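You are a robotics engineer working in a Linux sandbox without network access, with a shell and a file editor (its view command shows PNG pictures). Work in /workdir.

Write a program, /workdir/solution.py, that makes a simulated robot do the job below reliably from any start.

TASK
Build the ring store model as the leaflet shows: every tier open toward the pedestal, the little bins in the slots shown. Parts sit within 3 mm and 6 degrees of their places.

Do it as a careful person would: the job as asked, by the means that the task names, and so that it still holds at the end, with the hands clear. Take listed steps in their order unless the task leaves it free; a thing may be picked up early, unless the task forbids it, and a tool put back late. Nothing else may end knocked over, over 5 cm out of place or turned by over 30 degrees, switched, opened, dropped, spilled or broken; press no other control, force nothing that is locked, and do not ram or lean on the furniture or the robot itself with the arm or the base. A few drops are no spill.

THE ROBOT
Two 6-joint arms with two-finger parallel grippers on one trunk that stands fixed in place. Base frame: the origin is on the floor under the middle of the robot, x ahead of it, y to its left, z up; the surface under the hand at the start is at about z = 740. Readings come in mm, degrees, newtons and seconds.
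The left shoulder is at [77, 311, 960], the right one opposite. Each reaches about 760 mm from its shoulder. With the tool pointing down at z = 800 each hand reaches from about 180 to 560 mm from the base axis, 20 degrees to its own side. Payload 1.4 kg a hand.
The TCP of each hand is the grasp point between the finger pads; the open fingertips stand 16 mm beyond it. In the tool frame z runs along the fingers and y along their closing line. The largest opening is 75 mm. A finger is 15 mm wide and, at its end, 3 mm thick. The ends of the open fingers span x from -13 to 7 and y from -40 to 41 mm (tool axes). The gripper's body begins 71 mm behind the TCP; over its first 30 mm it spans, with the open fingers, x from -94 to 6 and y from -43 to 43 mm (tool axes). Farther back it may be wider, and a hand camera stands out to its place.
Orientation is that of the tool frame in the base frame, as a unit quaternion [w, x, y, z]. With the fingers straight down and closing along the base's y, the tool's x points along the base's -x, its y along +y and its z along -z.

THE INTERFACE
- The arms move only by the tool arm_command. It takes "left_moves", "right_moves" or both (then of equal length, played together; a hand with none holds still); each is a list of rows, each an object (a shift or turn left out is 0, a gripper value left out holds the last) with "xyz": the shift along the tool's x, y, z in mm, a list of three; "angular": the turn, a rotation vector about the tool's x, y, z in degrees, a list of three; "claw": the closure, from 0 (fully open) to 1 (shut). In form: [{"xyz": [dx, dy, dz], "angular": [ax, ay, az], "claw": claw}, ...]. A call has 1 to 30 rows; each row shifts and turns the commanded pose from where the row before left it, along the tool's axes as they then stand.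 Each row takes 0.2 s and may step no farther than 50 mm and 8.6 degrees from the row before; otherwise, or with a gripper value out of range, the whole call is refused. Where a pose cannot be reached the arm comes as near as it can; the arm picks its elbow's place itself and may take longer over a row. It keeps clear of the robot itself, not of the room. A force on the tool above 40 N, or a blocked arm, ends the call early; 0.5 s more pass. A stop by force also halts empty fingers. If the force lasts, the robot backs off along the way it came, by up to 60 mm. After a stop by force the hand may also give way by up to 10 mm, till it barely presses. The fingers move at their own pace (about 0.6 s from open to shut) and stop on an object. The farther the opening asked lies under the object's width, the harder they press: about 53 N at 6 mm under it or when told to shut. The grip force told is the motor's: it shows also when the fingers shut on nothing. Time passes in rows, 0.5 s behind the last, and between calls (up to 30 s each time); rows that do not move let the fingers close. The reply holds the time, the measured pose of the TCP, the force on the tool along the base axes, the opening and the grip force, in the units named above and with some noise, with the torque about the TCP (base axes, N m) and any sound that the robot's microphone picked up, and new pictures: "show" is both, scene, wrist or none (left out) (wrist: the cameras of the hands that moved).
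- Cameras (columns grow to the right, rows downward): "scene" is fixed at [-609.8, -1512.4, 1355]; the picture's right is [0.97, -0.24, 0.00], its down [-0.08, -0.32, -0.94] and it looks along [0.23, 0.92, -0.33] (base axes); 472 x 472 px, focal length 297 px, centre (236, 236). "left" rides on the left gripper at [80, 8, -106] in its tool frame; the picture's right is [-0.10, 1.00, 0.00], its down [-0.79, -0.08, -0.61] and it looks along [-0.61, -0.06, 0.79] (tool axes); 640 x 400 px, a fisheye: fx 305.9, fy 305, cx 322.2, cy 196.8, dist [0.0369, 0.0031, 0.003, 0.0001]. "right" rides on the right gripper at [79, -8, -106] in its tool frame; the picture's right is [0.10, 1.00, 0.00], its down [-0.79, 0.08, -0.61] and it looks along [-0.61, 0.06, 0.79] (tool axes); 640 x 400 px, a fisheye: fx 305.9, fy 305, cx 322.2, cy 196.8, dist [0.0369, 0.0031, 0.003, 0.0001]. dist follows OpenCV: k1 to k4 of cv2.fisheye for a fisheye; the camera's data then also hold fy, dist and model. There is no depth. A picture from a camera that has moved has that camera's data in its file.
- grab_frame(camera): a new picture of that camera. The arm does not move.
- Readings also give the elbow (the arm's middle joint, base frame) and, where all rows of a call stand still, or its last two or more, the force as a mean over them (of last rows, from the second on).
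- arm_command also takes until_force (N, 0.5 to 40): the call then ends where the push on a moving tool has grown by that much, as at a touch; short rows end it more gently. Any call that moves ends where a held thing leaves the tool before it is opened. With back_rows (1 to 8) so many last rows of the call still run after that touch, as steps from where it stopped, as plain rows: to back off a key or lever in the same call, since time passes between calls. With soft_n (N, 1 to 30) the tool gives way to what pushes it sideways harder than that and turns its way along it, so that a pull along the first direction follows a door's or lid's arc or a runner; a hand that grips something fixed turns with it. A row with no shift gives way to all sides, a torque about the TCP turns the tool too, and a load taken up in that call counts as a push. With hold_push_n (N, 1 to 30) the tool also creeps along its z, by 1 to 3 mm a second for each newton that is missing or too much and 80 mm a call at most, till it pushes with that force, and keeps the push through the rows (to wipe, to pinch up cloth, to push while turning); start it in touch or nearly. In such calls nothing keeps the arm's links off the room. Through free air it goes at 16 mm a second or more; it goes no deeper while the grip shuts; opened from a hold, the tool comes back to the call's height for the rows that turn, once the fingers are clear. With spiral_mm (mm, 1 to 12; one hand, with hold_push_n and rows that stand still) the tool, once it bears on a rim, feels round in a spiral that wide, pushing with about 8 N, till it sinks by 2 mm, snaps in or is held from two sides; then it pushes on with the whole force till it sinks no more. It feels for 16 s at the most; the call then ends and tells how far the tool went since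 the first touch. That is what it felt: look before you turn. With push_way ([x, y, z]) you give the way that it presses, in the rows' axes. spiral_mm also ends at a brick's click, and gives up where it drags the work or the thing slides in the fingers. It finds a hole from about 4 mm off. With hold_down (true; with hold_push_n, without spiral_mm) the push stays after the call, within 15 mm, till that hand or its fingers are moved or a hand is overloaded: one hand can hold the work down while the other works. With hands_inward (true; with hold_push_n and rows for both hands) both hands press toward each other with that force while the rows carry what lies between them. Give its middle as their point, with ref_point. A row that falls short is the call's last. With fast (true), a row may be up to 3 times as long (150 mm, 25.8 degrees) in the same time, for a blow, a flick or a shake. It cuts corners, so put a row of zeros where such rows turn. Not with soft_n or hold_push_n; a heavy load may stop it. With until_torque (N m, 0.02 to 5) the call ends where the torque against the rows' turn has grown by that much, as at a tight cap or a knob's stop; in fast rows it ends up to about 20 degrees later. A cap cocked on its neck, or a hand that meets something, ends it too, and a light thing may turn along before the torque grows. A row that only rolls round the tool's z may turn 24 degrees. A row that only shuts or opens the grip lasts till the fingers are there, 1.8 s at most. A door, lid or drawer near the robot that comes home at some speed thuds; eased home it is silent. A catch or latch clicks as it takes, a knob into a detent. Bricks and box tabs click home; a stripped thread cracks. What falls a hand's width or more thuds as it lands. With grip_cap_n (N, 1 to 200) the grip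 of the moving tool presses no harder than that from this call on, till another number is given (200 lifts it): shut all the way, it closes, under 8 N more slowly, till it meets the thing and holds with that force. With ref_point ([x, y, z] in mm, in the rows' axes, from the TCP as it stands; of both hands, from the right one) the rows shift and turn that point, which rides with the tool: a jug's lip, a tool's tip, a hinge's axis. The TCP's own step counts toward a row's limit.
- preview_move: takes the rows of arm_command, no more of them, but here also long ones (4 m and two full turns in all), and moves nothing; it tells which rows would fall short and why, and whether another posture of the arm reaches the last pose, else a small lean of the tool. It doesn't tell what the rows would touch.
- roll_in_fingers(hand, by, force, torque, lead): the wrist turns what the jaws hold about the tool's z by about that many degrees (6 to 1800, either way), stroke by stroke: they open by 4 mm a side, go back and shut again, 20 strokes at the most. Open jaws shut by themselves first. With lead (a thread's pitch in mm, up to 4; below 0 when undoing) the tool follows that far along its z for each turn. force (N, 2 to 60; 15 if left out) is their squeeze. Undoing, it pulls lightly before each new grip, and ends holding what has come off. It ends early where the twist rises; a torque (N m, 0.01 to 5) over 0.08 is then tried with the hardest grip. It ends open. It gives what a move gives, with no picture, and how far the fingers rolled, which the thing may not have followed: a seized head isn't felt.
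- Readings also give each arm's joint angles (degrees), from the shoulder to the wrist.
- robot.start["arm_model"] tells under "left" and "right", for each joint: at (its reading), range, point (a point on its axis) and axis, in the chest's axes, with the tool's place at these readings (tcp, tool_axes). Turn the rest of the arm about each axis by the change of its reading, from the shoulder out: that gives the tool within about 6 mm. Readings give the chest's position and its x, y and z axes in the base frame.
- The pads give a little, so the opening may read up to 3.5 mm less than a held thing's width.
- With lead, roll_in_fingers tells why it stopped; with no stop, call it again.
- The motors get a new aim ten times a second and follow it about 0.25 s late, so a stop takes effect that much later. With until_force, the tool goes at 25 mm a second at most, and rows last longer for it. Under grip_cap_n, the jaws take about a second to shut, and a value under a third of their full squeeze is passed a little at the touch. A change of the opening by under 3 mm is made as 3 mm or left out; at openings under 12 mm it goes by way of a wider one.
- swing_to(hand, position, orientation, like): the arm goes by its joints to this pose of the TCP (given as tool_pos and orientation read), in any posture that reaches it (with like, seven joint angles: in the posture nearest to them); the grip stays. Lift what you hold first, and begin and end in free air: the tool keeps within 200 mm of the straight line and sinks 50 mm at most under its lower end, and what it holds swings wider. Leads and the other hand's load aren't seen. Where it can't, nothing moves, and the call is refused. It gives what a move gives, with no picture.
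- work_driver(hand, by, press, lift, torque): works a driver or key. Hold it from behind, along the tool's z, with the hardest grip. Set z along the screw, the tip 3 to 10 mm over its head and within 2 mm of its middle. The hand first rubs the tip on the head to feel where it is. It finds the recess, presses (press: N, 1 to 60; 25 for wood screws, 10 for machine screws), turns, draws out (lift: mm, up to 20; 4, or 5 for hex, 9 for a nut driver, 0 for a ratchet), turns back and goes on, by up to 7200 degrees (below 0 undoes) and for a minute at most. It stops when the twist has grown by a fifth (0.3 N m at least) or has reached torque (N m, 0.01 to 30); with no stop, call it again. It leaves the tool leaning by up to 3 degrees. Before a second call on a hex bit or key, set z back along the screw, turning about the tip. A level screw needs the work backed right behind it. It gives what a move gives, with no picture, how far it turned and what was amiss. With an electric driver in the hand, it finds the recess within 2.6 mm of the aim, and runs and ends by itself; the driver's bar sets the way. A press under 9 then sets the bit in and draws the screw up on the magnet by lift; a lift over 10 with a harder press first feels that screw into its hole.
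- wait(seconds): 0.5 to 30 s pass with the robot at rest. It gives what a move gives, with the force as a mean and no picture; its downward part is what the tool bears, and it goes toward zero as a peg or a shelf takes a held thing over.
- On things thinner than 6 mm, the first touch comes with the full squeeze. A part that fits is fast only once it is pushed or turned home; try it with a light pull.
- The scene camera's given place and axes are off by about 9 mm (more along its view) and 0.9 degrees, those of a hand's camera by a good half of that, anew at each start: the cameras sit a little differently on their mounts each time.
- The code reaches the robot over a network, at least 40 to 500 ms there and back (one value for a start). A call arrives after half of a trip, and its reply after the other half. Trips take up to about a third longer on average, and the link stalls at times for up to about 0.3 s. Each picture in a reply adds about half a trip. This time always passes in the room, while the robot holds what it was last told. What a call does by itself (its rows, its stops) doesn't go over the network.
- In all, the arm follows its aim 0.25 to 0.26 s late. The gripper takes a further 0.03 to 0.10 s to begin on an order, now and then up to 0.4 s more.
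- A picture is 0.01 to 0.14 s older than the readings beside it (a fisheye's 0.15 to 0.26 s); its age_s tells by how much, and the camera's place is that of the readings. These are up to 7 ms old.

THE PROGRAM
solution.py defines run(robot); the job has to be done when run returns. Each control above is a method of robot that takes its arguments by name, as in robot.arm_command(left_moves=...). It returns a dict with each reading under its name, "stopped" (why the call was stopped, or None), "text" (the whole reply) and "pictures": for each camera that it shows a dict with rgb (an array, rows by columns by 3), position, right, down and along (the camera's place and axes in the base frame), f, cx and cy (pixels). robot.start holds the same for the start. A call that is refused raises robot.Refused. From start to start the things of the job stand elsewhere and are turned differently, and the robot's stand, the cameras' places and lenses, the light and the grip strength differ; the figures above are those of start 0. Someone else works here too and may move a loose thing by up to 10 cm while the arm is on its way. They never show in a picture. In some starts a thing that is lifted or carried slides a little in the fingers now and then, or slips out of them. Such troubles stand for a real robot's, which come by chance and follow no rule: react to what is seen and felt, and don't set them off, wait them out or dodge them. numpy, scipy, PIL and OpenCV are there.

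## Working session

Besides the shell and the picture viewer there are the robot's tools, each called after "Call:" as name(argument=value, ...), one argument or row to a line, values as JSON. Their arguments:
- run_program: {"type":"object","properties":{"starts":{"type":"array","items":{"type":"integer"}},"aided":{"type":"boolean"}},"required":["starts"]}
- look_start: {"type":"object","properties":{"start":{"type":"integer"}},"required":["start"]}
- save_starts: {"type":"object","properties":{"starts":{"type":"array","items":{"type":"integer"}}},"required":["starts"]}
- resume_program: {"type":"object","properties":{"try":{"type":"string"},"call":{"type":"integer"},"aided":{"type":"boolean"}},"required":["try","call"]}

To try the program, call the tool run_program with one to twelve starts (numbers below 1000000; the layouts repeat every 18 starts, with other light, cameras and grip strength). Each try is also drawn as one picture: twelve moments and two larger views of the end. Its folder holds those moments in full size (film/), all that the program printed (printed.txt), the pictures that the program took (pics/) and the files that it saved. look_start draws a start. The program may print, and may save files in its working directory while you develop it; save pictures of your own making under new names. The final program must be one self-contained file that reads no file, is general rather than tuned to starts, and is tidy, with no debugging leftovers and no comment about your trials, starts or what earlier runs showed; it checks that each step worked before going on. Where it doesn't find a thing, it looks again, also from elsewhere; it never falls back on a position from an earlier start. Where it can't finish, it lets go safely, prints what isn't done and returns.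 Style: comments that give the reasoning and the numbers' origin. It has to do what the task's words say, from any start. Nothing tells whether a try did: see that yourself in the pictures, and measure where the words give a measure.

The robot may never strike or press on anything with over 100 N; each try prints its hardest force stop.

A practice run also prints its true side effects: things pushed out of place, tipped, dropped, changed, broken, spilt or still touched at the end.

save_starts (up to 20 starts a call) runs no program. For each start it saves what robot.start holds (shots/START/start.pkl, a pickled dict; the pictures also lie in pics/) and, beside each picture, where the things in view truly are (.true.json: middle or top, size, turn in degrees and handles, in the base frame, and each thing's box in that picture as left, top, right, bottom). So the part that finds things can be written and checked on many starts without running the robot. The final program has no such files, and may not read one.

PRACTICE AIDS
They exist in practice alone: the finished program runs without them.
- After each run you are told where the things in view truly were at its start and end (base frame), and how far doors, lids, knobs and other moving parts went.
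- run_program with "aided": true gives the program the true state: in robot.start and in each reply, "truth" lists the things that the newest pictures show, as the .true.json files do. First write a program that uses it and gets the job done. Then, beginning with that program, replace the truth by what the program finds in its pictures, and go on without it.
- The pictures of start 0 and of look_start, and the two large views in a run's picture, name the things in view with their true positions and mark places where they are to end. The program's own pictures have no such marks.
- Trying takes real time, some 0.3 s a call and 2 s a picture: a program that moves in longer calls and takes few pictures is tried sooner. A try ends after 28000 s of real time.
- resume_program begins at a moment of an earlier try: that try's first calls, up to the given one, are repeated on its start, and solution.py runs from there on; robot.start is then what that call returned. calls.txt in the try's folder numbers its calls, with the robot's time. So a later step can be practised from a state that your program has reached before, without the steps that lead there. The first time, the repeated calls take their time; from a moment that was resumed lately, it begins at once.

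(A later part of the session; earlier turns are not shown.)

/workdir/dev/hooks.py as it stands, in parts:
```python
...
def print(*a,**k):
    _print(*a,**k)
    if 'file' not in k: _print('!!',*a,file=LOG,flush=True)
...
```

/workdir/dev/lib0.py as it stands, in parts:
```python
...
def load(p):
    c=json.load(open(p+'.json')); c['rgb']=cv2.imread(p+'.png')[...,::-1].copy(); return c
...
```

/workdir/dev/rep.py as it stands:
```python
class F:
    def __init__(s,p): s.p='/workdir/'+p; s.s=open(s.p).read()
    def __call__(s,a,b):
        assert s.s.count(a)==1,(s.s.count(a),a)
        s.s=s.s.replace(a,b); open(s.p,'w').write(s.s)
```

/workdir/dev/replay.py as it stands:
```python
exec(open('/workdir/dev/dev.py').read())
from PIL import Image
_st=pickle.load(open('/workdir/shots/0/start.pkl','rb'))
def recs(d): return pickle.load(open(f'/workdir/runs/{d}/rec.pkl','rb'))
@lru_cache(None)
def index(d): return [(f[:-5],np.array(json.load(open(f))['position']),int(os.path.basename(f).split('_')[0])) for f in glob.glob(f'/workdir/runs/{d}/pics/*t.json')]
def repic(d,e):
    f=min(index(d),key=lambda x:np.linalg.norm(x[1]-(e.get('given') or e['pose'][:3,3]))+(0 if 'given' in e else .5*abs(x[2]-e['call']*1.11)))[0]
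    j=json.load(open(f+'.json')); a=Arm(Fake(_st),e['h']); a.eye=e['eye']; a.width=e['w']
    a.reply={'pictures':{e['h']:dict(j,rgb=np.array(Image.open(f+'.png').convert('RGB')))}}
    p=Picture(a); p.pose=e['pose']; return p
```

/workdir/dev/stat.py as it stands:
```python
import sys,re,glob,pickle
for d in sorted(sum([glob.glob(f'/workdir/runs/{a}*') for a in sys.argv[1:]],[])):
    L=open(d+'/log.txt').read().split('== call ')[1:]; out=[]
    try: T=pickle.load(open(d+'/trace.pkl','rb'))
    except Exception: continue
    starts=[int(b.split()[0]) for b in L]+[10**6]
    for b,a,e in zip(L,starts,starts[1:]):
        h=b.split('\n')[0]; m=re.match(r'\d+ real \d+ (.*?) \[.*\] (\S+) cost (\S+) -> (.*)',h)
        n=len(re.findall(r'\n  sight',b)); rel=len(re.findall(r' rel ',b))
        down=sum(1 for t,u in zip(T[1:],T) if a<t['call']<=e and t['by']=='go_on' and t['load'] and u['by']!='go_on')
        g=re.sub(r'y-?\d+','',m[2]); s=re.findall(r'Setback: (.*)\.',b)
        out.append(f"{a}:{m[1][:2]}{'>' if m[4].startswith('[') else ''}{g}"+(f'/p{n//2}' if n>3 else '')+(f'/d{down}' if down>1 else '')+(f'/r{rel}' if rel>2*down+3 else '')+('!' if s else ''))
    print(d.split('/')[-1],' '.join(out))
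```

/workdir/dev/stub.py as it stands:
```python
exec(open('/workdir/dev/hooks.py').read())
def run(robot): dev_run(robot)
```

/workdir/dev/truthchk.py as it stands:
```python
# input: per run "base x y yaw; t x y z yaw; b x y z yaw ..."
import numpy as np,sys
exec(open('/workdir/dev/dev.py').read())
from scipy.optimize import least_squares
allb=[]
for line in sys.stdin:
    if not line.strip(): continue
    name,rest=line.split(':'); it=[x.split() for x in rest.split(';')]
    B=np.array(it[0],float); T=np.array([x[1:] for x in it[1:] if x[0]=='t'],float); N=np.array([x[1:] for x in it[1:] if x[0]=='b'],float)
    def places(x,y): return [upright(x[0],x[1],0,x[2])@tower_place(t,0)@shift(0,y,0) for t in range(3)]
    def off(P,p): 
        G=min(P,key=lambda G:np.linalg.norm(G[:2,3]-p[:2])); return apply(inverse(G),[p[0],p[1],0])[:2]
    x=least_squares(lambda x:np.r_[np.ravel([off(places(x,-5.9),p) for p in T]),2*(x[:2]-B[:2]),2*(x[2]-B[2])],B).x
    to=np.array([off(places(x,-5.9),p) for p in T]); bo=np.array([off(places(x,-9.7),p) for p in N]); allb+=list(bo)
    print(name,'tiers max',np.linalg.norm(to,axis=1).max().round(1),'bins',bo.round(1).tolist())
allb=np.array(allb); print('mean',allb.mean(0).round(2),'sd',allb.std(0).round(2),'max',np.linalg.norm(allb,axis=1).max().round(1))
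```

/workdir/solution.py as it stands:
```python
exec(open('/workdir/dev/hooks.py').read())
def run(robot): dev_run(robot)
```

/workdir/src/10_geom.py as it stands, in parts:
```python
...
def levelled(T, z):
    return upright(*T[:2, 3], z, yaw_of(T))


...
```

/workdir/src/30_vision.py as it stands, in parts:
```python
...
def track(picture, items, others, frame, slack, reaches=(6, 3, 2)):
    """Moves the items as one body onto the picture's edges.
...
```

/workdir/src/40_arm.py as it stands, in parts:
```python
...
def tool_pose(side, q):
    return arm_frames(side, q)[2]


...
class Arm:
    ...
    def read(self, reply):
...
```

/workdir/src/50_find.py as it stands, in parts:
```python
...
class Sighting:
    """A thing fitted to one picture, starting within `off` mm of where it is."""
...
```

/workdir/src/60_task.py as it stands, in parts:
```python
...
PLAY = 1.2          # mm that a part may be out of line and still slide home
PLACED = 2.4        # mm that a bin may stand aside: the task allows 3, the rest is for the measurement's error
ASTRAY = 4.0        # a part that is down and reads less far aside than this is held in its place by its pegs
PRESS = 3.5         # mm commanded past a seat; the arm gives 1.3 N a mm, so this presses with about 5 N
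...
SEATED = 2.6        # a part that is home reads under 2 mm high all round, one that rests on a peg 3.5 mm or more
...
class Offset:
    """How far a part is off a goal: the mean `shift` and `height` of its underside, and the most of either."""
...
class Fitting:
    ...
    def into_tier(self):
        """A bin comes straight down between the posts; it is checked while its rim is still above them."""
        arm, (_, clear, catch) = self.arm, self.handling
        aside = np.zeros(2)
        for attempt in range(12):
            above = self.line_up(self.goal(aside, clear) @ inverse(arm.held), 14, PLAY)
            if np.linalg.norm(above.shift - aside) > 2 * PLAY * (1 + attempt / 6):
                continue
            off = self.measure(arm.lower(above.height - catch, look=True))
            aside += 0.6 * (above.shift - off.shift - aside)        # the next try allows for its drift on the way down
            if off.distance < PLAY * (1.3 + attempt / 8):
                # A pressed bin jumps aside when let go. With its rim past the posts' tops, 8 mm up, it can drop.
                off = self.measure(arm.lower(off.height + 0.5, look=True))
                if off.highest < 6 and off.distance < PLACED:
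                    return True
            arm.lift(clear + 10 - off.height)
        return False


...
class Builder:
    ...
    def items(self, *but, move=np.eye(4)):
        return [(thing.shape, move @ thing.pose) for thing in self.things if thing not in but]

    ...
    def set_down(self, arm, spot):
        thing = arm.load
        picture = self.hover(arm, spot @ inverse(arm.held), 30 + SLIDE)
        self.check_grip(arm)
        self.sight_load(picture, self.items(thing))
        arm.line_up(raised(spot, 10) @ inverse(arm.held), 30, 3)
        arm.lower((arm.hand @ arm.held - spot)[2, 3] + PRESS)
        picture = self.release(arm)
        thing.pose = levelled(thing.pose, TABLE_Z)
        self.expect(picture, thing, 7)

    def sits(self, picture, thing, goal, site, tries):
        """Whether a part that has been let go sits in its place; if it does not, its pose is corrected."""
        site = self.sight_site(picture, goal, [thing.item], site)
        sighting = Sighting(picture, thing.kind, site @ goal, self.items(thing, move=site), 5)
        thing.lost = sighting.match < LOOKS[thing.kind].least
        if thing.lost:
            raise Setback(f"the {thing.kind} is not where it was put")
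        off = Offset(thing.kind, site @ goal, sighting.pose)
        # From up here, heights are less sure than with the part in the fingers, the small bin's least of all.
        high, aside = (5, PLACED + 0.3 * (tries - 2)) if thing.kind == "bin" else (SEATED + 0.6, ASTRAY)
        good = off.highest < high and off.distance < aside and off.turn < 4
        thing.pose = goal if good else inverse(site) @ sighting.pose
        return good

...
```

```bash
cd /workdir && cat > /tmp/tr46.txt <<'EOF'
64: 495 10 175; t 411 -27; t 489 -59; t 572 -40; t 572 -40; t 411 -27; t 489 -59; t 411 -27; t 489 -59; t 572 -40; b 413 -24; b 490 -54; b 570 -37; b 413 -25; b 571 -37; b 413 -23
65: 485 -112 81; t 428 -184; t 428 -185; t 417 -101; t 455 -25; t 455 -25; t 417 -101; t 428 -185; t 417 -101; t 455 -25; b 459 -29; b 432 -182; b 432 -181; b 422 -100; b 422 -101
66: 471 -53 -89; t 515 -133; t 515 -133; t 513 28; t 513 29; t 513 29; t 539 -52; t 540 -52; t 515 -133; b 513 -131; b 537 -52; b 511 27; b 513 -129; b 511 -133; b 510 26; b 537 -51
EOF
python dev/truthchk.py < /tmp/tr46.txt; python dev/binerr.py 3 046_start64 046_start65 046_start66; python - <<'EOF'
import pickle,numpy as np
for r in pickle.load(open('/tmp/binerr3.pkl','rb')): print(r['d'][-2:],r['pl'][:14],r['grasp'],*[(k,None if r[k] is None else r[k][:2].round(1).tolist()) for k in ('catch','seat','free','tied','later')])
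EOF
grep -n -B22 -A12 "out of reach" runs/046_start66/log.txt | cut -c1-260; python dev/stat.py 046
```

```text
64 tiers max 0.4 bins [[0.0, 0.1], [-0.3, -1.2], [0.2, -0.0], [-0.6, 0.9], [-0.7, 0.5], [0.7, -0.6]]
65 tiers max 1.0 bins [[-0.1, -1.8], [1.0, -0.5], [1.9, -1.0], [1.6, -1.4], [0.6, -1.6]]
66 tiers max 0.8 bins [[-0.5, 0.6], [0.0, 1.1], [0.2, 1.1], [-2.2, -0.5], [2.2, 0.1], [0.4, -0.3], [-1.0, 1.1]]
mean [ 0.2 -0.2] sd [1.05 0.92] max 2.3
64 bin 1 of the r Rw16y-90p10 ('catch', [0.3, 1.1]) ('seat', [0.9, 1.9]) ('free', [0.6, 1.0]) ('tied', [0.6, 0.1]) ('later', [0.3, 0.3])
64 bin 1 of the l Lw16y-90p40 ('catch', [-0.4, -0.8]) ('seat', [-0.5, 0.2]) ('free', [-0.6, 0.4]) ('tied', [-0.4, 0.6]) ('later', None)
64 bin 2 of the r Rw16y-90p10 ('catch', [0.4, -1.5]) ('seat', [0.8, -1.1]) ('free', [0.0, 0.2]) ('tied', [0.1, -0.3]) ('later', None)
64 bin 2 of the m Rw16y-90p20 ('catch', [0.2, -1.0]) ('seat', [-0.3, -1.1]) ('free', [-0.6, 0.2]) ('tied', [-0.6, -0.5]) ('later', None)
64 bin 3 of the r Rw16y-90p10 ('catch', [0.1, -1.4]) ('seat', [0.8, -0.8]) ('free', [0.6, 1.8]) ('tied', [0.6, 0.8]) ('later', None)
64 bin 3 of the m Rw16y-90p25 ('catch', [-0.6, 0.8]) ('seat', [-0.2, -0.2]) ('free', [-0.8, 0.5]) ('tied', [-0.8, 0.2]) ('later', [-1.6, 0.1])
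64 bin 3 of the l Lw16y90p45 ('catch', [-0.9, -0.6]) ('seat', [-0.8, -0.3]) ('free', [-1.2, 0.3]) ('tied', [-1.2, 0.6]) ('later', None)
65 bin 1 of the l Rw16y-90p10 ('catch', [1.2, -0.9]) ('seat', [1.3, -1.8]) ('free', [1.5, -0.6]) ('tied', [1.6, -0.9]) ('later', None)
65 bin 1 of the r Rw16y-90p15 ('catch', [0.5, 1.2]) ('seat', [0.9, 0.6]) ('free', [1.1, 0.5]) ('tied', [1.0, 0.2]) ('later', None)
65 bin 2 of the m Rw16y90p10 ('catch', [1.1, 0.1]) ('seat', [0.9, 0.3]) ('free', [1.0, -0.5]) ('tied', [1.0, -0.8]) ('later', None)
65 bin 2 of the r Rw16y-90p15 ('catch', [1.2, 0.4]) ('seat', [-0.2, -0.1]) ('free', [-0.0, 0.4]) ('tied', [-0.0, -0.0]) ('later', None)
65 bin 3 of the l Rw16y-90p10 ('catch', [0.5, -0.1]) ('seat', [0.7, 0.7]) ('free', [0.7, 0.9]) ('tied', [0.7, 0.0]) ('later', [0.7, -0.2])
65 bin 3 of the m Rw16y-90p20 ('catch', [0.6, 0.3]) ('seat', [1.7, -1.5]) ('free', [1.3, -0.9]) ('tied', [1.3, -1.1]) ('later', [1.4, -1.0])
65 bin 3 of the r Lw16y-90p25 ('catch', [-0.0, -0.6]) ('seat', [-0.3, -1.9]) ('free', [0.1, -0.9]) ('tied', [0.1, -1.6]) ('later', [1.3, -1.2])
66 bin 1 of the r Rw16y-90p10 ('catch', [-0.8, -1.3]) ('seat', [-1.3, -0.7]) ('free', [-1.7, -1.1]) ('tied', [-1.7, -0.6]) ('later', None)
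66 bin 1 of the l Rw16y-90p25 ('catch', [0.4, -1.5]) ('seat', [0.3, -0.2]) ('free', [0.3, -0.5]) ('tied', [0.4, -0.2]) ('later', None)
66 bin 2 of the r Rw16y-90p10 ('catch', [-0.3, -0.4]) ('seat', [-0.1, -0.4]) ('free', [-1.0, -0.5]) ('tied', [-1.0, 0.0]) ('later', [-0.8, -0.2])
66 bin 2 of the m Rw16y-90p25 ('catch', [-0.3, -0.7]) ('seat', [-1.1, 0.7]) ('free', [-1.2, 0.6]) ('tied', [-1.2, 0.9]) ('later', [-1.7, 0.6])
66 bin 3 of the m Rw16y-90p30 ('catch', [0.0, -1.1]) ('seat', [-0.4, -0.5]) ('free', [-0.7, -0.2]) ('tied', [-0.7, 0.0]) ('later', [-0.6, 0.5])
66 bin 3 of the r Rw16y-90p10 ('catch', [1.0, 0.5]) ('seat', [2.1, -0.2]) ('free', [1.9, -0.6]) ('tied', [1.9, -0.3]) ('later', None)
66 bin 3 of the l Rw16y90p30 ('catch', [0.1, 0.9]) ('seat', [-0.2, 0.7]) ('free', [-0.3, 0.5]) ('tied', [-0.2, 0.7]) ('later', None)
159-  sight 0.82 moved [-0.5 -1.2  1.9 -0.4]
160-== call 323 real 514 bin [291. -11. 150.] Rw16y-90p10 cost 0.6 -> bin 3 of the right tower 
161-  sight 0.85 moved [-0.1  1.1 -0.  -0.3]
162-  sight 0.83 moved [1.  1.  0.1 0.3]
163-  grip 28 17.5 0.0
164-  330 rel [-0.2 -6.3 71.3 -0.5 -1.2 -1. ] site [ 1.6 -2.7  1.7] 0.58 load 0.76 [-0.2  0.2 -0.1] f [1. 0. 2.]
165-  338 rel [ 1.7 -4.  45.4 -1.4 -0.7 -0.1] site [1.6 1.1 1.3] 0.58 load 0.70 [ 0.1  0.4 -1. ] f [-2. -1.  1.]
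166-  341 rel [-0.3  0.1 45.3 -0.6  0.  -0. ] site [1.5 1.2 1.2] 0.59 load 0.74 [ 0.   0.1 -0.5] f [-1. -1.  1.]
167-  342 rel [-0.8  1.   9.7  0.1  0.7  0.1] site [1.1 0.5 1.3] 0.60 load 0.68 [ 0.2 -0.2  0.2] f [4. 2. 1.]
168-  343 rel [-2.1  1.8  0.3  0.1  1.2  0.3] site [0.7 0.9 1. ] 0.61 load 0.64 [-0.1  0.3 -0.1] f [9. 4. 5.]
169-  347 rel [-1.4 -0.4 40.4 -0.6  0.4 -0.3] site [1.3 0.7 1.2] 0.60 load 0.70 [-0.   0.2 -0.8] f [-1. -0.  1.]
170-  348 rel [-1.  -0.5 12.5 -0.3  0.9 -0.2] site [1.7 0.7 1.2] 0.60 load 0.69 [ 0.1 -0.1 -0. ] f [4. 1. 2.]
171-  349 rel [-2.1  0.2  0.3 -0.1  1.6 -0.1] site [1.2 1.2 1.1] 0.61 load 0.67 [-0.2  0.3 -0. ] f [7. 1. 3.]
172-  grip 1.0 0.0 45.2
173-  sits True [2.4 0.9 0.8] [-1.9  0.6  0.8 -0.7] site 0.58
174-== call 352 real 563 bin [ 269. -258.   73.] Rw16y-90p-10 cost 2.2 -> [ 260. -250.    0.] 
175-  sight 0.82 moved [-1.2  1.4  3.5 -0.2]
176-  sight 0.69 moved [ 0.4  2.3 -0.1  0.3]
177-  grip 28 16.8 0.1
178-  grip 1.0 0.0 12.4
179-  sight 0.06 moved [-0.  0.  0.  0.]
180-!! Setback: a bin is not where it was.
181:    call 369 ["right hand out of reach, approached as far as the arm can: row 18 (row 18: the arm would meet the robot's body; short by 1.0 mm and 4.0 degrees)"]
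182:!! Setback: the right arm fell short: a pose was out of reach.
183-   cand bin [ 268. -251.  740.    1.] 0.82 n3 0s
184-   cand bin on its left [ 263. -252.  740. -179.] 0.58 n3 0s
185-   cand bin on its back [ 269. -262.  740.  -93.] 0.54 n3 0s
186-   cand bin upside down [ 266. -255.  740. -179.] 0.62 n3 0s
187-   cand bin [ 267. -251.  740.    1.] 0.81 n4 0s
188-   cand bin on its left [ 262. -249.  740. -179.] 0.60 n4 0s
189-   cand bin on its back [ 264. -241.  740.  177.] 0.43 n4 1s
190-   cand bin upside down [ 269. -253.  740.    2.] 0.66 n4 1s
191- seek bin 378 -> ('bin', array([ 267., -251.,  740.,    1.]), 0.81)
192-== call 378 real 602 bin [ 267. -251.    1.] Rw16y90p30 cost 0.9 -> bin 3 of the left tower 
193-  sight 0.84 moved [-2.6 -4.4  1.5 -0.1]
194-  sight 0.72 moved [-0.3  1.   0.4  0.1]
046_start64 34:tiLw58p10 51:tiLw58p35 69:tiLw58p40 91:biRw16p10/d2 113:bi>Rw16p10 125:biLw16p40/d2 147:tiLw58p10 164:tiLw58p45 181:tiLw44p25 197:biRw16p10 212:biRw16p20 227:tiLw58p10 245:tiLw44p30 262:ti>Lw44p25 275:tiLw58p45 294:biRw16p10/d2 316:biRw16p25 331:bi>Rw56p25 344:biLw16p45/p2/d2 370:beLw9p30/d3/r10 408:siRw5p25 431:peRw31p50 448:fi>Rw48p40 462:fiLw18p-10
046_start65 34:bi>Rw37p40S 48:tiLw58p20/d3/r11 85:tiLw58p25 101:tiRw44p20 117:biRw16p10 132:biRw16p15 146:tiLw58p20 164:tiLw58p25 181:tiRw44p25 201:biRw16p10 215:biRw16p15 230:tiLw44p25 247:tiLw44p-10 268:ti>Lw58p45 284:tiRw58p20 302:biRw16p10 316:bi>Rw16p45/p2 333:biRw16p20/p2/d2/r8 360:si>Rw60p25 372:bi>Rw37p45S 385:biLw16p25 405:be>Lw9p45S/p3 425:beLw9p25/p2 447:siRw5p45 470:peRw31p25 487:fiRw48p45
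046_start66 34:tiRw58p10 53:tiLw58p35 72:tiLw58p40 87:biRw16p10 103:biRw16p25/d3 133:tiLw58p30 150:tiRw44p40 167:tiLw58p40 189:biRw16p10 208:biRw16p25/d2 228:tiLw58p45 248:tiLw58p40 266:tiLw58p45/p2 293:biRw16p30 310:bi>Rw16p-10 323:biRw16p10/d2/r8 352:bi>Rw16p-10! 378:biRw16p30 396:beLw9p30/d2 420:siRw5p20 448:peRw31p10 466:fiRw18p0
```

```bash
cd /workdir && cat > /tmp/e3.py <<'EOF'
exec(open('/workdir/dev/rep.py').read())
rep=F('src/60_task.py')
rep('''PLACED = 2.4        # mm that a bin may stand aside: the task allows 3, the rest is for the measurement's error
''','''PLACED = 1.6        # mm that a bin should stand aside at most: the task allows 3, and the measure can be 1 off
''')
rep('''            aside += 0.6 * (above.shift - off.shift - aside)        # the next try allows for its drift on the way down
            if off.distance < PLAY * (1.3 + attempt / 8):
''','''            if off.distance < PLACED + attempt / 7:
''')
rep('''                if off.highest < 6 and off.distance < PLACED:
                    return True
''','''                if off.highest < 6 and off.distance < PLACED + attempt / 7:
                    return True
            aside += 0.6 * (above.shift - off.shift - aside)        # the next try allows for its drift on the way down
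''')
rep('''        sighting = Sighting(picture, thing.kind, site @ goal, self.items(thing, move=site), 5)
''','''        place, others = site @ goal, self.items(thing, move=site)
        sighting = Sighting(picture, thing.kind, place, others, 5)
''')
rep('''        off = Offset(thing.kind, site @ goal, sighting.pose)
        # From up here, heights are less sure than with the part in the fingers, the small bin's least of all.
        high, aside = (5, PLACED + 0.3 * (tries - 2)) if thing.kind == "bin" else (SEATED + 0.6, ASTRAY)
        good = off.highest < high and off.distance < aside and off.turn < 4
''','''        off = Offset(thing.kind, place, sighting.pose)
        # From up here, heights are less sure than with the part in the fingers, the small bin's least of all.
        good = off.highest < (5 if thing.kind == "bin" else SEATED + 0.6) and off.distance < ASTRAY and off.turn < 4
        if good and thing.kind == "bin":
            # No pegs hold a bin. Now that it is known to stand on the rails, the picture tells twice as well where.
            pose = place @ levelled(inverse(place) @ sighting.pose, 0)
            pose = track(picture, [(thing.shape, pose)], others, pose, (3, 3, 0.3, 0.2, 0.2, 4), (5, 3, 2)).move @ pose
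            good = Offset(thing.kind, place, pose).distance < PLACED + 0.3 * (tries - 1)
''')
EOF
python /tmp/e3.py; awk 'length>120{print FILENAME":"FNR": "length}' src/*.py
```

```text
(no output)
```

View /workdir/runs/046_start66/m/352.jpg

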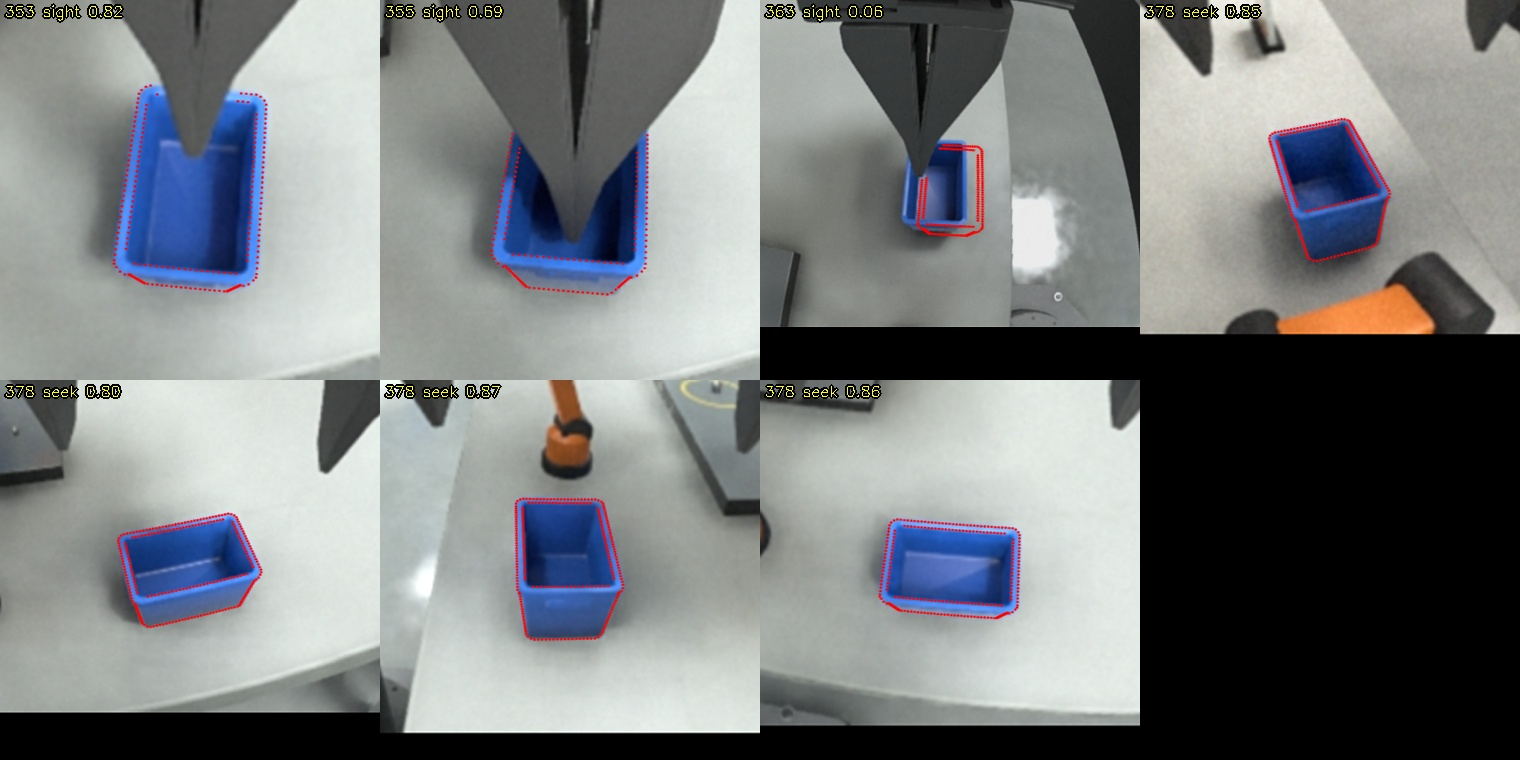

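```bash
cd /workdir && sed -i 's/        self.expect(picture, thing, 7)/        self.expect(picture, thing, 10)/' src/60_task.py && cp dev/stub.py solution.py
```

```text
(no output)
```

Call:
run_program(
  starts=[68,69,70,71,72,73],
)

```text
start 68: the program ran to its end; ended at 1552 s after 491 calls; force stops 0; side effects: none; picture: runs/047_start68/film.png
truly, at the start (base frame, mm): model base middle [423.0, 3.0, 751.0], turned -97.0 degrees; rack tier middle [230.0, 236.0, 762.0], turned -10.0 degrees; rack tier middle [241.0, 322.0, 762.0], turned -76.0 degrees; rack tier middle [415.0, 515.0, 762.0], turned -87.0 degrees; model bin middle [415.0, -216.0, 755.0], turned -77.0 degrees; model bin middle [233.0, -213.0, 755.0], turned -87.0 degrees; rack tier middle [225.0, 451.0, 762.0], turned -1.0 degrees; rack tier middle [355.0, 232.0, 762.0], turned -92.0 degrees; rack tier middle [309.0, 479.0, 762.0], turned -9.0 degrees; model bin middle [422.0, -330.0, 755.0], turned -67.0 degrees; model bin middle [340.0, -336.0, 755.0], turned 169.0 degrees; rack tier middle [235.0, 50.0, 762.0], turned -126.0 degrees; rack tier middle [450.0, 227.0, 762.0], turned -110.0 degrees; rack tier middle [462.0, 339.0, 762.0], turned -70.0 degrees; model bin middle [551.0, -217.0, 755.0], turned -98.0 degrees; model bin middle [339.0, -234.0, 755.0], turned 141.0 degrees
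truly, at the end (base frame, mm): model base middle [423.0, 3.0, 751.0], turned -97.0 degrees; rack tier middle [457.0, -83.0, 854.0], turned -131.0 degrees; rack tier middle [475.0, 78.0, 854.0], turned -61.0 degrees; rack tier middle [476.0, 78.0, 776.0], turned -62.0 degrees; model bin middle [456.0, -80.0, 772.0], turned -132.0 degrees; model bin middle [473.0, 76.0, 850.0], turned -61.0 degrees; rack tier middle [492.0, -6.0, 854.0], turned -97.0 degrees; rack tier middle [492.0, -5.0, 776.0], turned -97.0 degrees; rack tier middle [492.0, -5.0, 815.0], turned -97.0 degrees; model bin middle [454.0, -81.0, 811.0], turned -131.0 degrees; model bin middle [455.0, -80.0, 850.0], turned -133.0 degrees; rack tier middle [457.0, -83.0, 815.0], turned -132.0 degrees; rack tier middle [457.0, -83.0, 776.0], turned -132.0 degrees; rack tier middle [476.0, 78.0, 815.0], turned -62.0 degrees; model bin middle [473.0, 77.0, 772.0], turned -62.0 degrees; model bin middle [489.0, -3.0, 811.0], turned 84.0 degrees
Setback: the left arm fell short: stopped in row 4 (left hand): the held thing left the tool; the commanded pose is now the measured one.
Setback: the tier has slipped out of the fingers.
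calls 491 MB 397 real 894 missing []

start 69: the program ran to its end; ended at 1597 s after 540 calls; force stops 0; side effects: none; picture: runs/047_start69/film.png
truly, at the start (base frame, mm): model base middle [445.0, 40.0, 751.0], turned -90.0 degrees; rack tier middle [295.0, 260.0, 762.0], turned -82.0 degrees; rack tier middle [268.0, 343.0, 762.0], turned -92.0 degrees; rack tier middle [329.0, 428.0, 762.0], turned 2.0 degrees; model bin middle [277.0, 11.0, 755.0], turned -48.0 degrees; model bin middle [391.0, -408.0, 755.0], turned -133.0 degrees; rack tier middle [417.0, 259.0, 762.0], turned 95.0 degrees; rack tier middle [312.0, 548.0, 762.0], turned 98.0 degrees; rack tier middle [369.0, 346.0, 762.0], turned 12.0 degrees; model bin middle [269.0, -104.0, 755.0], turned -57.0 degrees; model bin middle [425.0, -509.0, 755.0], turned -65.0 degrees; rack tier middle [422.0, 479.0, 762.0], turned -31.0 degrees; rack tier middle [473.0, 343.0, 762.0], turned -87.0 degrees; rack tier middle [604.0, 529.0, 762.0], turned -141.0 degrees; model bin middle [396.0, -286.0, 755.0], turned -76.0 degrees; model bin middle [507.0, -205.0, 755.0], turned 10.0 degrees
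truly, at the end (base frame, mm): model base middle [445.0, 40.0, 751.0], turned -90.0 degrees; rack tier middle [489.0, -41.0, 815.0], turned -125.0 degrees; rack tier middle [489.0, 120.0, 854.0], turned -55.0 degrees; model bin middle [485.0, 120.0, 772.0], turned 125.0 degrees; model bin middle [485.0, 118.0, 850.0], turned -55.0 degrees; rack tier middle [515.0, 39.0, 854.0], turned -91.0 degrees; rack tier middle [489.0, 120.0, 815.0], turned -55.0 degrees; model bin middle [512.0, 41.0, 811.0], turned 90.0 degrees; model bin middle [487.0, -38.0, 850.0], turned -125.0 degrees; rack tier middle [489.0, 121.0, 776.0], turned -55.0 degrees; rack tier middle [488.0, -41.0, 776.0], turned -125.0 degrees; rack tier middle [489.0, -41.0, 854.0], turned -125.0 degrees; model bin middle [485.0, -39.0, 772.0], turned -125.0 degrees; model bin middle [486.0, -39.0, 811.0], turned -124.0 degrees; model bin middle [512.0, 40.0, 850.0], turned 88.0 degrees; curved tie beam middle [515.0, 39.0, 880.0], turned -90.0 degrees
Setback: a bin is not where it was.
calls 540 MB 397 real 988 missing []

start 70: the program ran to its end; ended at 1712 s after 542 calls; force stops 0; side effects: none; picture: runs/047_start70/film.png
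truly, at the start (base frame, mm): model base middle [437.0, -95.0, 751.0], turned -89.0 degrees; rack tier middle [250.0, 6.0, 762.0], turned 12.0 degrees; rack tier middle [314.0, 133.0, 762.0], turned -142.0 degrees; rack tier middle [221.0, 257.0, 762.0], turned -122.0 degrees; model bin middle [358.0, -558.0, 755.0], turned 21.0 degrees; model bin middle [355.0, -476.0, 755.0], turned 44.0 degrees; rack tier middle [247.0, -171.0, 762.0], turned 94.0 degrees; rack tier middle [329.0, 328.0, 762.0], turned -93.0 degrees; rack tier middle [451.0, 190.0, 762.0], turned 49.0 degrees; model bin middle [272.0, -310.0, 755.0], turned 54.0 degrees; model bin middle [228.0, -569.0, 755.0], turned 143.0 degrees; rack tier middle [444.0, 104.0, 762.0], turned -92.0 degrees; rack tier middle [219.0, 115.0, 762.0], turned 55.0 degrees; rack tier middle [463.0, 299.0, 762.0], turned -169.0 degrees; model bin middle [480.0, -383.0, 755.0], turned -156.0 degrees; model bin middle [377.0, -381.0, 755.0], turned 123.0 degrees
truly, at the end (base frame, mm): model base middle [437.0, -95.0, 751.0], turned -89.0 degrees; rack tier middle [482.0, -175.0, 776.0], turned -124.0 degrees; rack tier middle [478.0, -13.0, 776.0], turned -53.0 degrees; rack tier middle [505.0, -94.0, 854.0], turned -89.0 degrees; model bin middle [502.0, -94.0, 811.0], turned 91.0 degrees; model bin middle [479.0, -174.0, 811.0], turned 55.0 degrees; rack tier middle [482.0, -175.0, 815.0], turned -124.0 degrees; rack tier middle [505.0, -94.0, 815.0], turned -89.0 degrees; rack tier middle [478.0, -13.0, 815.0], turned -54.0 degrees; model bin middle [501.0, -94.0, 850.0], turned 91.0 degrees; model bin middle [478.0, -173.0, 850.0], turned -125.0 degrees; rack tier middle [505.0, -94.0, 776.0], turned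 -89.0 degrees; rack tier middle [481.0, -175.0, 854.0], turned -124.0 degrees; rack tier middle [478.0, -13.0, 854.0], turned -54.0 degrees; model bin middle [475.0, -15.0, 772.0], turned -54.0 degrees; model bin middle [478.0, -173.0, 772.0], turned 55.0 degrees
Setback: the tier does not show in the fingers.
Setback: a tier is not where it was.
Setback: a tier is not where it was.
calls 542 MB 417 real 971 missing []

start 71: the program ran to its end; ended at 1837 s after 523 calls; force stops 0; side effects: none; picture: runs/047_start71/film.png
truly, at the start (base frame, mm): model base middle [383.0, 39.0, 751.0], turned 2.0 degrees; rack tier middle [288.0, 213.0, 762.0], turned 115.0 degrees; rack tier middle [292.0, 361.0, 762.0], turned 54.0 degrees; rack tier middle [280.0, 473.0, 762.0], turned 88.0 degrees; model bin middle [366.0, -237.0, 755.0], turned -154.0 degrees; model bin middle [340.0, -449.0, 755.0], turned -136.0 degrees; rack tier middle [481.0, 216.0, 762.0], turned -90.0 degrees; rack tier middle [380.0, 299.0, 762.0], turned -82.0 degrees; rack tier middle [442.0, 420.0, 762.0], turned -84.0 degrees; model bin middle [650.0, -343.0, 755.0], turned 173.0 degrees; model bin middle [421.0, -423.0, 755.0], turned -79.0 degrees; rack tier middle [471.0, 305.0, 762.0], turned -111.0 degrees; rack tier middle [365.0, 530.0, 762.0], turned -164.0 degrees; rack tier middle [634.0, 456.0, 762.0], turned 124.0 degrees; model bin middle [310.0, -307.0, 755.0], turned 87.0 degrees; model bin middle [586.0, -145.0, 755.0], turned 9.0 degrees
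truly, at the end (base frame, mm): model base middle [383.0, 39.0, 751.0], turned 2.0 degrees; rack tier middle [380.0, 109.0, 776.0], turned 2.0 degrees; rack tier middle [300.0, 80.0, 815.0], turned 37.0 degrees; rack tier middle [380.0, 109.0, 815.0], turned 2.0 degrees; model bin middle [460.0, 85.0, 811.0], turned -33.0 degrees; rack tier middle [301.0, 79.0, 854.0], turned 37.0 degrees; rack tier middle [462.0, 86.0, 776.0], turned -33.0 degrees; rack tier middle [462.0, 87.0, 815.0], turned -33.0 degrees; model bin middle [380.0, 106.0, 850.0], turned -178.0 degrees; model bin middle [380.0, 106.0, 811.0], turned 2.0 degrees; rack tier middle [462.0, 87.0, 854.0], turned -33.0 degrees; rack tier middle [300.0, 80.0, 776.0], turned 37.0 degrees; rack tier middle [380.0, 108.0, 854.0], turned 2.0 degrees; model bin middle [302.0, 78.0, 850.0], turned -143.0 degrees; model bin middle [460.0, 85.0, 850.0], turned 148.0 degrees; model bin middle [461.0, 84.0, 772.0], turned 148.0 degrees
Setback: the left arm fell short: stopped in row 8 (left hand): the held thing left the tool; the commanded pose is now the measured one.
Setback: the tier has slipped out of the fingers.
calls 523 MB 428 real 1002 missing []

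start 72: the program ran to its end; ended at 2915 s after 873 calls; force stops 0; side effects: none; picture: runs/047_start72/film.png
truly, at the start (base frame, mm): model base middle [478.0, 46.0, 751.0], turned -88.0 degrees; rack tier middle [290.0, 257.0, 762.0], turned -37.0 degrees; rack tier middle [384.0, 250.0, 762.0], turned 79.0 degrees; rack tier middle [295.0, 474.0, 762.0], turned 49.0 degrees; model bin middle [372.0, -393.0, 755.0], turned 97.0 degrees; model bin middle [334.0, -502.0, 755.0], turned 62.0 degrees; rack tier middle [294.0, 128.0, 762.0], turned -18.0 degrees; rack tier middle [465.0, 392.0, 762.0], turned -52.0 degrees; rack tier middle [331.0, 359.0, 762.0], turned 65.0 degrees; model bin middle [296.0, -402.0, 755.0], turned 144.0 degrees; model bin middle [420.0, -152.0, 755.0], turned -94.0 degrees; rack tier middle [482.0, 266.0, 762.0], turned 157.0 degrees; rack tier middle [683.0, 404.0, 762.0], turned 115.0 degrees; rack tier middle [414.0, 516.0, 762.0], turned 163.0 degrees; model bin middle [310.0, -110.0, 755.0], turned 70.0 degrees; model bin middle [513.0, -181.0, 755.0], turned -66.0 degrees
truly, at the end (base frame, mm): model base middle [478.0, 46.0, 751.0], turned -88.0 degrees; rack tier middle [464.0, -128.0, 777.0], turned 110.0 degrees; model bin middle [500.0, -113.0, 775.0], turned -69.0 degrees; model bin middle [417.0, -187.0, 765.0], turned 72.0 degrees; rack tier middle [504.0, -115.0, 778.0], turned 101.0 degrees; model bin middle [552.0, -46.0, 779.0], turned -85.0 degrees; rack tier middle [422.0, -183.0, 769.0], turned 54.0 degrees; rack tier middle [566.0, -148.0, 762.0], turned 88.0 degrees; model bin middle [562.0, -149.0, 755.0], turned 92.0 degrees; model bin middle [460.0, -126.0, 774.0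], turned -59.0 degrees; curved tie beam middle [318.0, 441.0, 749.0], turned 64.0 degrees; model pedestal middle [548.0, -340.0, 768.0], turned -98.0 degrees; model arm middle [406.0, -279.0, 781.0], turned 43.0 degrees; model sign middle [448.0, -353.0, 764.0], turned 151.0 degrees
Setback: a tier is not where it was.
Setback: the left arm fell short: stopped in row 5 (left hand): the held thing left the tool; the commanded pose is now the measured one.
Setback: the tier has slipped out of the fingers.
Setback: the beam does not show in the fingers.
Setback: the model does not show where it was.
Setback: the model does not show where it was.
Setback: the model does not show where it was.
Setback: the model does not show where it was.
Setback: the model does not show where it was.
Setback: the model does not show where it was.
Setback: the model does not show where it was.
Setback: the model does not show where it was.
Setback: the model does not show where it was.
Setback: the left arm fell short: stopped in row 6 (left hand): the held thing left the tool; the commanded pose is now the measured one.
Setback: the beam has slipped out of the fingers.
Setback: the model does not show where it was.
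Setback: the model does not show where it was.
EXC Failed('a beam could not be set in')
calls 873 MB 413 real 1465 missing ['beam', 'sign', 'pedestal']

start 73: the program ran to its end; ended at 1856 s after 619 calls; force stops 0; side effects: none; picture: runs/047_start73/film.png
truly, at the start (base frame, mm): model base middle [495.0, -10.0, 751.0], turned -90.0 degrees; rack tier middle [337.0, 191.0, 762.0], turned 126.0 degrees; rack tier middle [328.0, 293.0, 762.0], turned -73.0 degrees; rack tier middle [381.0, 390.0, 762.0], turned 175.0 degrees; model bin middle [342.0, -428.0, 755.0], turned -167.0 degrees; model bin middle [677.0, -359.0, 755.0], turned 154.0 degrees; rack tier middle [430.0, 229.0, 762.0], turned -109.0 degrees; rack tier middle [711.0, 269.0, 762.0], turned 176.0 degrees; rack tier middle [469.0, 470.0, 762.0], turned -178.0 degrees; model bin middle [395.0, -265.0, 755.0], turned 47.0 degrees; model bin middle [378.0, -361.0, 755.0], turned -99.0 degrees; rack tier middle [526.0, 237.0, 762.0], turned 23.0 degrees; rack tier middle [648.0, 455.0, 762.0], turned -17.0 degrees; rack tier middle [485.0, 350.0, 762.0], turned -82.0 degrees; model bin middle [463.0, -343.0, 755.0], turned -20.0 degrees; model bin middle [322.0, 47.0, 755.0], turned 160.0 degrees
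truly, at the end (base frame, mm): model base middle [495.0, -10.0, 751.0], turned -90.0 degrees; rack tier middle [539.0, -91.0, 815.0], turned -125.0 degrees; rack tier middle [539.0, -91.0, 776.0], turned -125.0 degrees; rack tier middle [564.0, -10.0, 815.0], turned -90.0 degrees; model bin middle [535.0, 70.0, 772.0], turned -55.0 degrees; model bin middle [535.0, 68.0, 850.0], turned 125.0 degrees; rack tier middle [538.0, 71.0, 776.0], turned -55.0 degrees; rack tier middle [564.0, -10.0, 854.0], turned -90.0 degrees; rack tier middle [538.0, 70.0, 854.0], turned -55.0 degrees; model bin middle [535.0, -89.0, 772.0], turned 55.0 degrees; model bin middle [561.0, -9.0, 811.0], turned -89.0 degrees; rack tier middle [538.0, 71.0, 815.0], turned -55.0 degrees; rack tier middle [539.0, -91.0, 854.0], turned -125.0 degrees; rack tier middle [564.0, -10.0, 776.0], turned -90.0 degrees; model bin middle [561.0, -10.0, 850.0], turned -91.0 degrees; model bin middle [537.0, -88.0, 811.0], turned 55.0 degrees
Setback: the left arm fell short: stopped in row 5 (left hand): the held thing left the tool; the commanded pose is now the measured one.
Setback: the tier has slipped out of the fingers.
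calls 619 MB 404 real 1031 missing []
```

```bash
cd /workdir && n=$(grep -n "real [0-9]* beam" runs/047_start72/log.txt | head -1 | cut -d: -f1); tail -n +$((n-3)) runs/047_start72/log.txt | grep -v "cand " | cut -c1-175 | head -60; python dev/stat.py 047
```

```text
  537 rel [-0.8 -0.5  1.7 -0.1 -0.1  0.8] site [ 0.1 -5.4  3.3] 0.53 load 0.65 [ 0.1 -0.1  0.1] f [-0. -1.  2.]
  grip 1.0 0.0 36.7
  sits True [1.3 0.7 0.9] [-0.9  0.2  0.7  0.9] site 0.55
== call 540 real 952 beam [609. 322. -93.] Lw9y35p30 cost 2.1 -> beam 
  sight 0.78 moved [-2.2  1.6 -0.3 -0.1]
  sight 0.73 moved [ 0.9 -0.9  1.1 -0.3]
  grip 0 8.2 36.6
!! Setback: the beam does not show in the fingers.
  grip 27 27.5 0.0
  sight 0.78 moved [-6.8 -5.6 -1.3 -2.8]
== call 557 real 982 beam [493. 255.  -3.] Lw9y35p25 cost 3.2 -> beam 
  sight 0.82 moved [0.5 1.9 0.4 0.2]
  sight 0.73 moved [-0.6 -1.1 -1.6 -0.3]
  grip 0 8.2 29.7
!! Setback: the model does not show where it was.
  grip 27 27.2 0.0
  sight 0.82 moved [ 2.2  1.7  0.1 -0.2]
== call 580 real 1022 beam [318. 444.  60.] Lw9y18p45 cost 2.3 -> beam 
  sight 0.76 moved [ 0.3  1.1 -1.   0.4]
  sight 0.56 moved [ 0.1 -2.  -1.2 -0.3]
  grip 0 7.8 38.7
!! Setback: the model does not show where it was.
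  grip 27 26.8 0.1
  sight 0.75 moved [-4.3 -1.8 -1.2  1.3]
== call 605 real 1066 beam [320. 436.  61.] Lw9y0p0 cost 3.5 -> [320. 440.  60.] 
  sight 0.89 moved [1.6 1.8 2.4 0.2]
  sight 0.86 moved [ 0.8 -0.1 -0.3 -0.4]
  grip 0 8.2 25.5
  grip 27 27.2 0.1
  sight 0.89 moved [ 0.5 -0.6  0.6  0.1]
== call 618 real 1080 beam [319. 438.  60.] Lw9y35p30 cost 1.6 -> beam 
  sight 0.82 moved [-1.4  0.1 -0.3 -0. ]
  sight 0.73 moved [-0.5 -0.6 -1.7  0. ]
  grip 0 8.2 38.0
!! Setback: the model does not show where it was.
  grip 27 27.2 0.0
  sight 0.82 moved [ 0.3 -0.8 -0.   0.5]
== call 641 real 1118 beam [319. 440.  61.] Lw9y18p45 cost 2.3 -> beam 
  sight 0.76 moved [ 0.2  1.  -0.8  0.5]
  sight 0.56 moved [ 0.1 -1.5 -1.7 -0.5]
  grip 0 7.8 40.6
!! Setback: the model does not show where it was.
  grip 27 26.8 0.1
  sight 0.75 moved [ 2.3 -6.4 -0.7  2. ]
== call 666 real 1158 beam [325. 440.  62.] Lw9y35p25 cost 3.5 -> beam 
  sight 0.81 moved [1.7 2.7 1.4 0. ]
  sight 0.74 moved [-0.  -1.7 -1.5 -0. ]
  grip 0 8.5 25.7
!! Setback: the model does not show where it was.
  grip 27 27.5 0.1
  sight 0.82 moved [ 0.  -0.3 -0.4  0.5]
== call 689 real 1195 beam [320. 439.  61.] Lw9y0p0 cost 3.8 -> [320. 440.  60.] 
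  sight 0.88 moved [1.1 1.1 1.7 0.4]
  sight 0.86 moved [ 0.2 -0.9 -0.5 -0.3]
  grip 0 8.2 29.0
  grip 27 27.2 0.1
  sight 0.89 moved [ 0.2 -0.5  1.1  0.1]
== call 701 real 1207 beam [317. 439.  60.] Lw9y35p30 cost 1.4 -> beam 
  sight 0.82 moved [-1.4 -0.5 -0.9 -0. ]
  sight 0.72 moved [-0.3 -0.4 -1.2 -0. ]
047_start68 28:tiLw58p10 47:tiLw58p25 63:tiLw58p25 86:biRw16p5/d2 108:biRw16p25 121:tiLw58p10 142:tiLw58p25 162:tiRw58p-10 178:biRw16p5/d2 198:biRw16p30 218:tiLw44p20 235:ti>Lw44p-10 248:tiRw58p20 267:ti>Lw44p-10! 286:tiLw58p25 301:biRw16p-5 317:bi>Rw16p10 332:biRw16p30 348:bi>Rw16p-15 362:biLw16p20/d3 392:be>Lw9p10 404:beLw9p20/d2 437:siLw60p30 451:peLw31p-10 471:fiRw18p10
047_start69 29:fi>Lw18p50 44:tiLw58p10 58:tiLw58p25 76:tiLw58p25 92:biLw16p10/d2 113:biRw16p15/d3 138:tiLw58p10 154:tiRw44p35/p2 177:tiLw44p25 196:biLw16p25/p2/d4/r12 234:biRw16p20! 247:biRw16p20 267:tiLw44p20 285:ti>Lw58p10/p2 299:tiLw58p30 317:ti>Lw44p30 329:tiLw58p30 345:biRw16p40/p4/d8/r24 415:biRw16p30/d2 435:biRw16p40/p2/d2/r9 468:beLw9p20/d2 492:siRw60p20 511:peRw31p10 524:fiRw18p10
047_start70 28:tiLw58p30! 65:ti>Lw39p20/p2 82:ti>Lw58p40 93:tiLw58p25 111:tiRw58p35! 126:tiRw58p20 142:tiRw58p35 158:biRw16p10 174:biRw16p15/d2 192:tiLw58p-10 206:tiRw44p0 224:ti>Lw58p10 237:tiRw58p20 256:biRw16p10/d2 275:biRw16p15 290:tiLw58p-20 304:tiRw58p45 324:ti>Lw58p-20 337:tiRw58p20 356:biRw16p15/d2 375:bi>Rw16p-10 386:biRw16p15/d2 409:bi>Rw16p-15 422:biRw16p20 437:be>Lw9p0 450:beRw9p20 473:siRw60p20/p2 493:peRw31p0 510:fi>Rw18p35 524:fiRw18p10
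047_start71 29:tiLw58p10 44:tiLw58p10 58:tiLw58p0 72:biRw16p10/d3 99:biRw16p25/p2/d2/r9 136:tiLw58p0 153:tiLw58p10! 170:ti>Lw39p20 182:ti>Lw58p50 197:tiLw58p10 210:tiLw58p-10 227:biRw16p20/d2 252:biRw16p25/d3 284:tiLw58p0 306:tiLw58p35 322:tiLw58p10 347:biRw16p10/d2 369:bi>Rw56p35 384:biRw16p25 398:bi>Rw56p20/p2 415:biRw16p30/d2 434:be>Lw9p20 448:beLw9p10 466:siRw60p20 484:peRw31p35 500:fiRw18p10
047_start72 31:tiLw58p20! 45:tiLw58p20 61:tiRw58p30 78:tiLw58p30! 99:tiLw58p30 120:biLw16p10 144:biRw16p30/d2 170:tiLw44p20 186:tiRw44p20/d9/r30 255:ti>Lw58p10 268:tiLw58p30 288:biRw16p40 307:biRw16p30/p2/d8/r20 370:tiLw44p20 385:ti>Lw58p10 398:tiLw58p40 414:ti>Lw58p45 428:tiLw58p35 444:bi>Rw16p10/p2 460:biLw16p40 478:bi>Rw16p10 493:biLw16p30 508:bi>Rw16p10 521:biRw16p45 540:beLw9p30! 557:beLw9p25! 580:beLw9p45! 605:be>Lw9p0 618:beLw9p30! 641:beLw9p45! 666:beLw9p25! 689:be>Lw9p0 701:beLw9p30! 724:beLw9p45! 748:beLw9p25! 771:beLw9p45! 794:beLw9p40! 813:be>Lw9p0 825:beLw9p30! 850:beLw9p40!
047_start73 30:pe>Lw31p45 42:tiLw58p30 59:tiLw58p35 78:tiLw58p35! 99:tiLw58p40/d4/r14 155:biRw16p20/d3 181:biRw16p40/p2/d4/r12 224:tiLw44p20 240:ti>Lw58p10 254:tiRw58p30 275:ti>Lw58p10 290:tiRw58p35 306:biRw16p30/p3/d2/r9 341:biRw16p40 365:tiLw58p-10 383:ti>Lw44p35 395:tiLw58p45 414:ti>Lw44p40 427:tiLw58p40 446:biRw16p40 466:biRw16p30/d2 492:bi>Rw56p45/p2 510:biRw16p40/d2 533:beLw9p35/d2 559:siRw60p20 578:peLw31p10 593:fiRw18p10
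```

```bash
cd /workdir && cat > /tmp/t.py <<'EOF'
exec(open('/workdir/dev/dev.py').read())
T=pickle.load(open('/workdir/runs/047_start72/trace.pkl','rb'))
for e in T:
    if 538<=e['call']<=556:
        s=SIDES[e['h']]; print(e['call'],e['h'],e['by'],e['load'],len(e['aims']),'to',tool_pose(s,e['q'])[:3,3].round(),'f',e['f'].round(),'w',e['w'])
EOF
python /tmp/t.py; cat dev/pics.py; ls runs/047_start72/pics | awk -F_ '$1>=590 && $1<=625' | grep png | tr '\n' ' '
```

```text
538 right release bin 1 to [516. -23. 870.] f [4. 4. 1.] w 16.0
539 right grip None 1 to [516. -23. 870.] f [ 1. -0. -0.] w 0.0
540 right follow None 10 to [517. -23. 914.] f [ 1. -1. -3.] w 0.0
541 right follow None 29 to [ 272. -519. 1000.] f [ 6. -4.  2.] w 0.0
542 left follow None 26 to [565. 441. 817.] f [-6. -2.  1.] w 27.0
543 left run_in None 16 to [565. 442. 787.] f [0. 1. 2.] w 27.0
544 left run_in None 12 to [566. 438. 787.] f [-1.  0.  2.] w 27.0
545 left go_on None 7 to [564. 438. 754.] f [1. 1. 3.] w 27.0
546 left grip None 1 to [566. 438. 753.] f [3. 2. 4.] w 8.2
547 left follow beam 4 to [563. 437. 767.] f [-1.  0. -3.] w 8.2
548 left follow beam 22 to [536. 145. 930.] f [ 7. -1.  1.] w 8.5
549 left follow beam 8 to [534. 145. 958.] f [-12.   3.  -5.] w 8.5
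550 left follow beam 37 to [387. 245. 804.] f [-0.  1.  4.] w 8.5
552 left run_in beam 21 to [375. 241. 784.] f [0. 1. 4.] w 8.5
553 left run_in beam 12 to [379. 245. 787.] f [1. 2. 3.] w 8.5
554 left go_on beam 3 to [376. 245. 774.] f [1. 0. 2.] w 8.5
555 left release beam 1 to [377. 245. 774.] f [ 2.  0. -2.] w 8.5
556 left grip None 1 to [379. 245. 774.] f [ 2. -1. -2.] w 27.5
import glob,cv2,numpy as np,os,sys
d,a,cnt=sys.argv[1],int(sys.argv[2]),int(sys.argv[3]); sc=float(sys.argv[4]) if len(sys.argv)>4 else .75
fs=sorted(glob.glob(f'/workdir/runs/{d}/pics/*t.png'),key=lambda f:int(os.path.basename(f).split('_')[0]))
sel=[f for f in fs if int(os.path.basename(f).split('_')[0])>=a][:cnt]; print([os.path.basename(f) for f in sel])
ims=[cv2.imread(f)[::-1,::-1] for f in sel]; c=min(3,len(ims)) if sc<1 else 2
while len(ims)%c: ims.append(ims[0]*0)
cv2.imwrite('/workdir/pics/a.png',cv2.resize(np.vstack([np.hstack(ims[i:i+c]) for i in range(0,len(ims),c)]),None,fx=sc,fy=sc,interpolation=cv2.INTER_AREA))
594_right.png 595_right.png 596_right.png 599_right.png 601_left.png 604_left.png 607_left.png 610_left.png 617_left.png 618_left.png 621_left.png 625_left.png 
```

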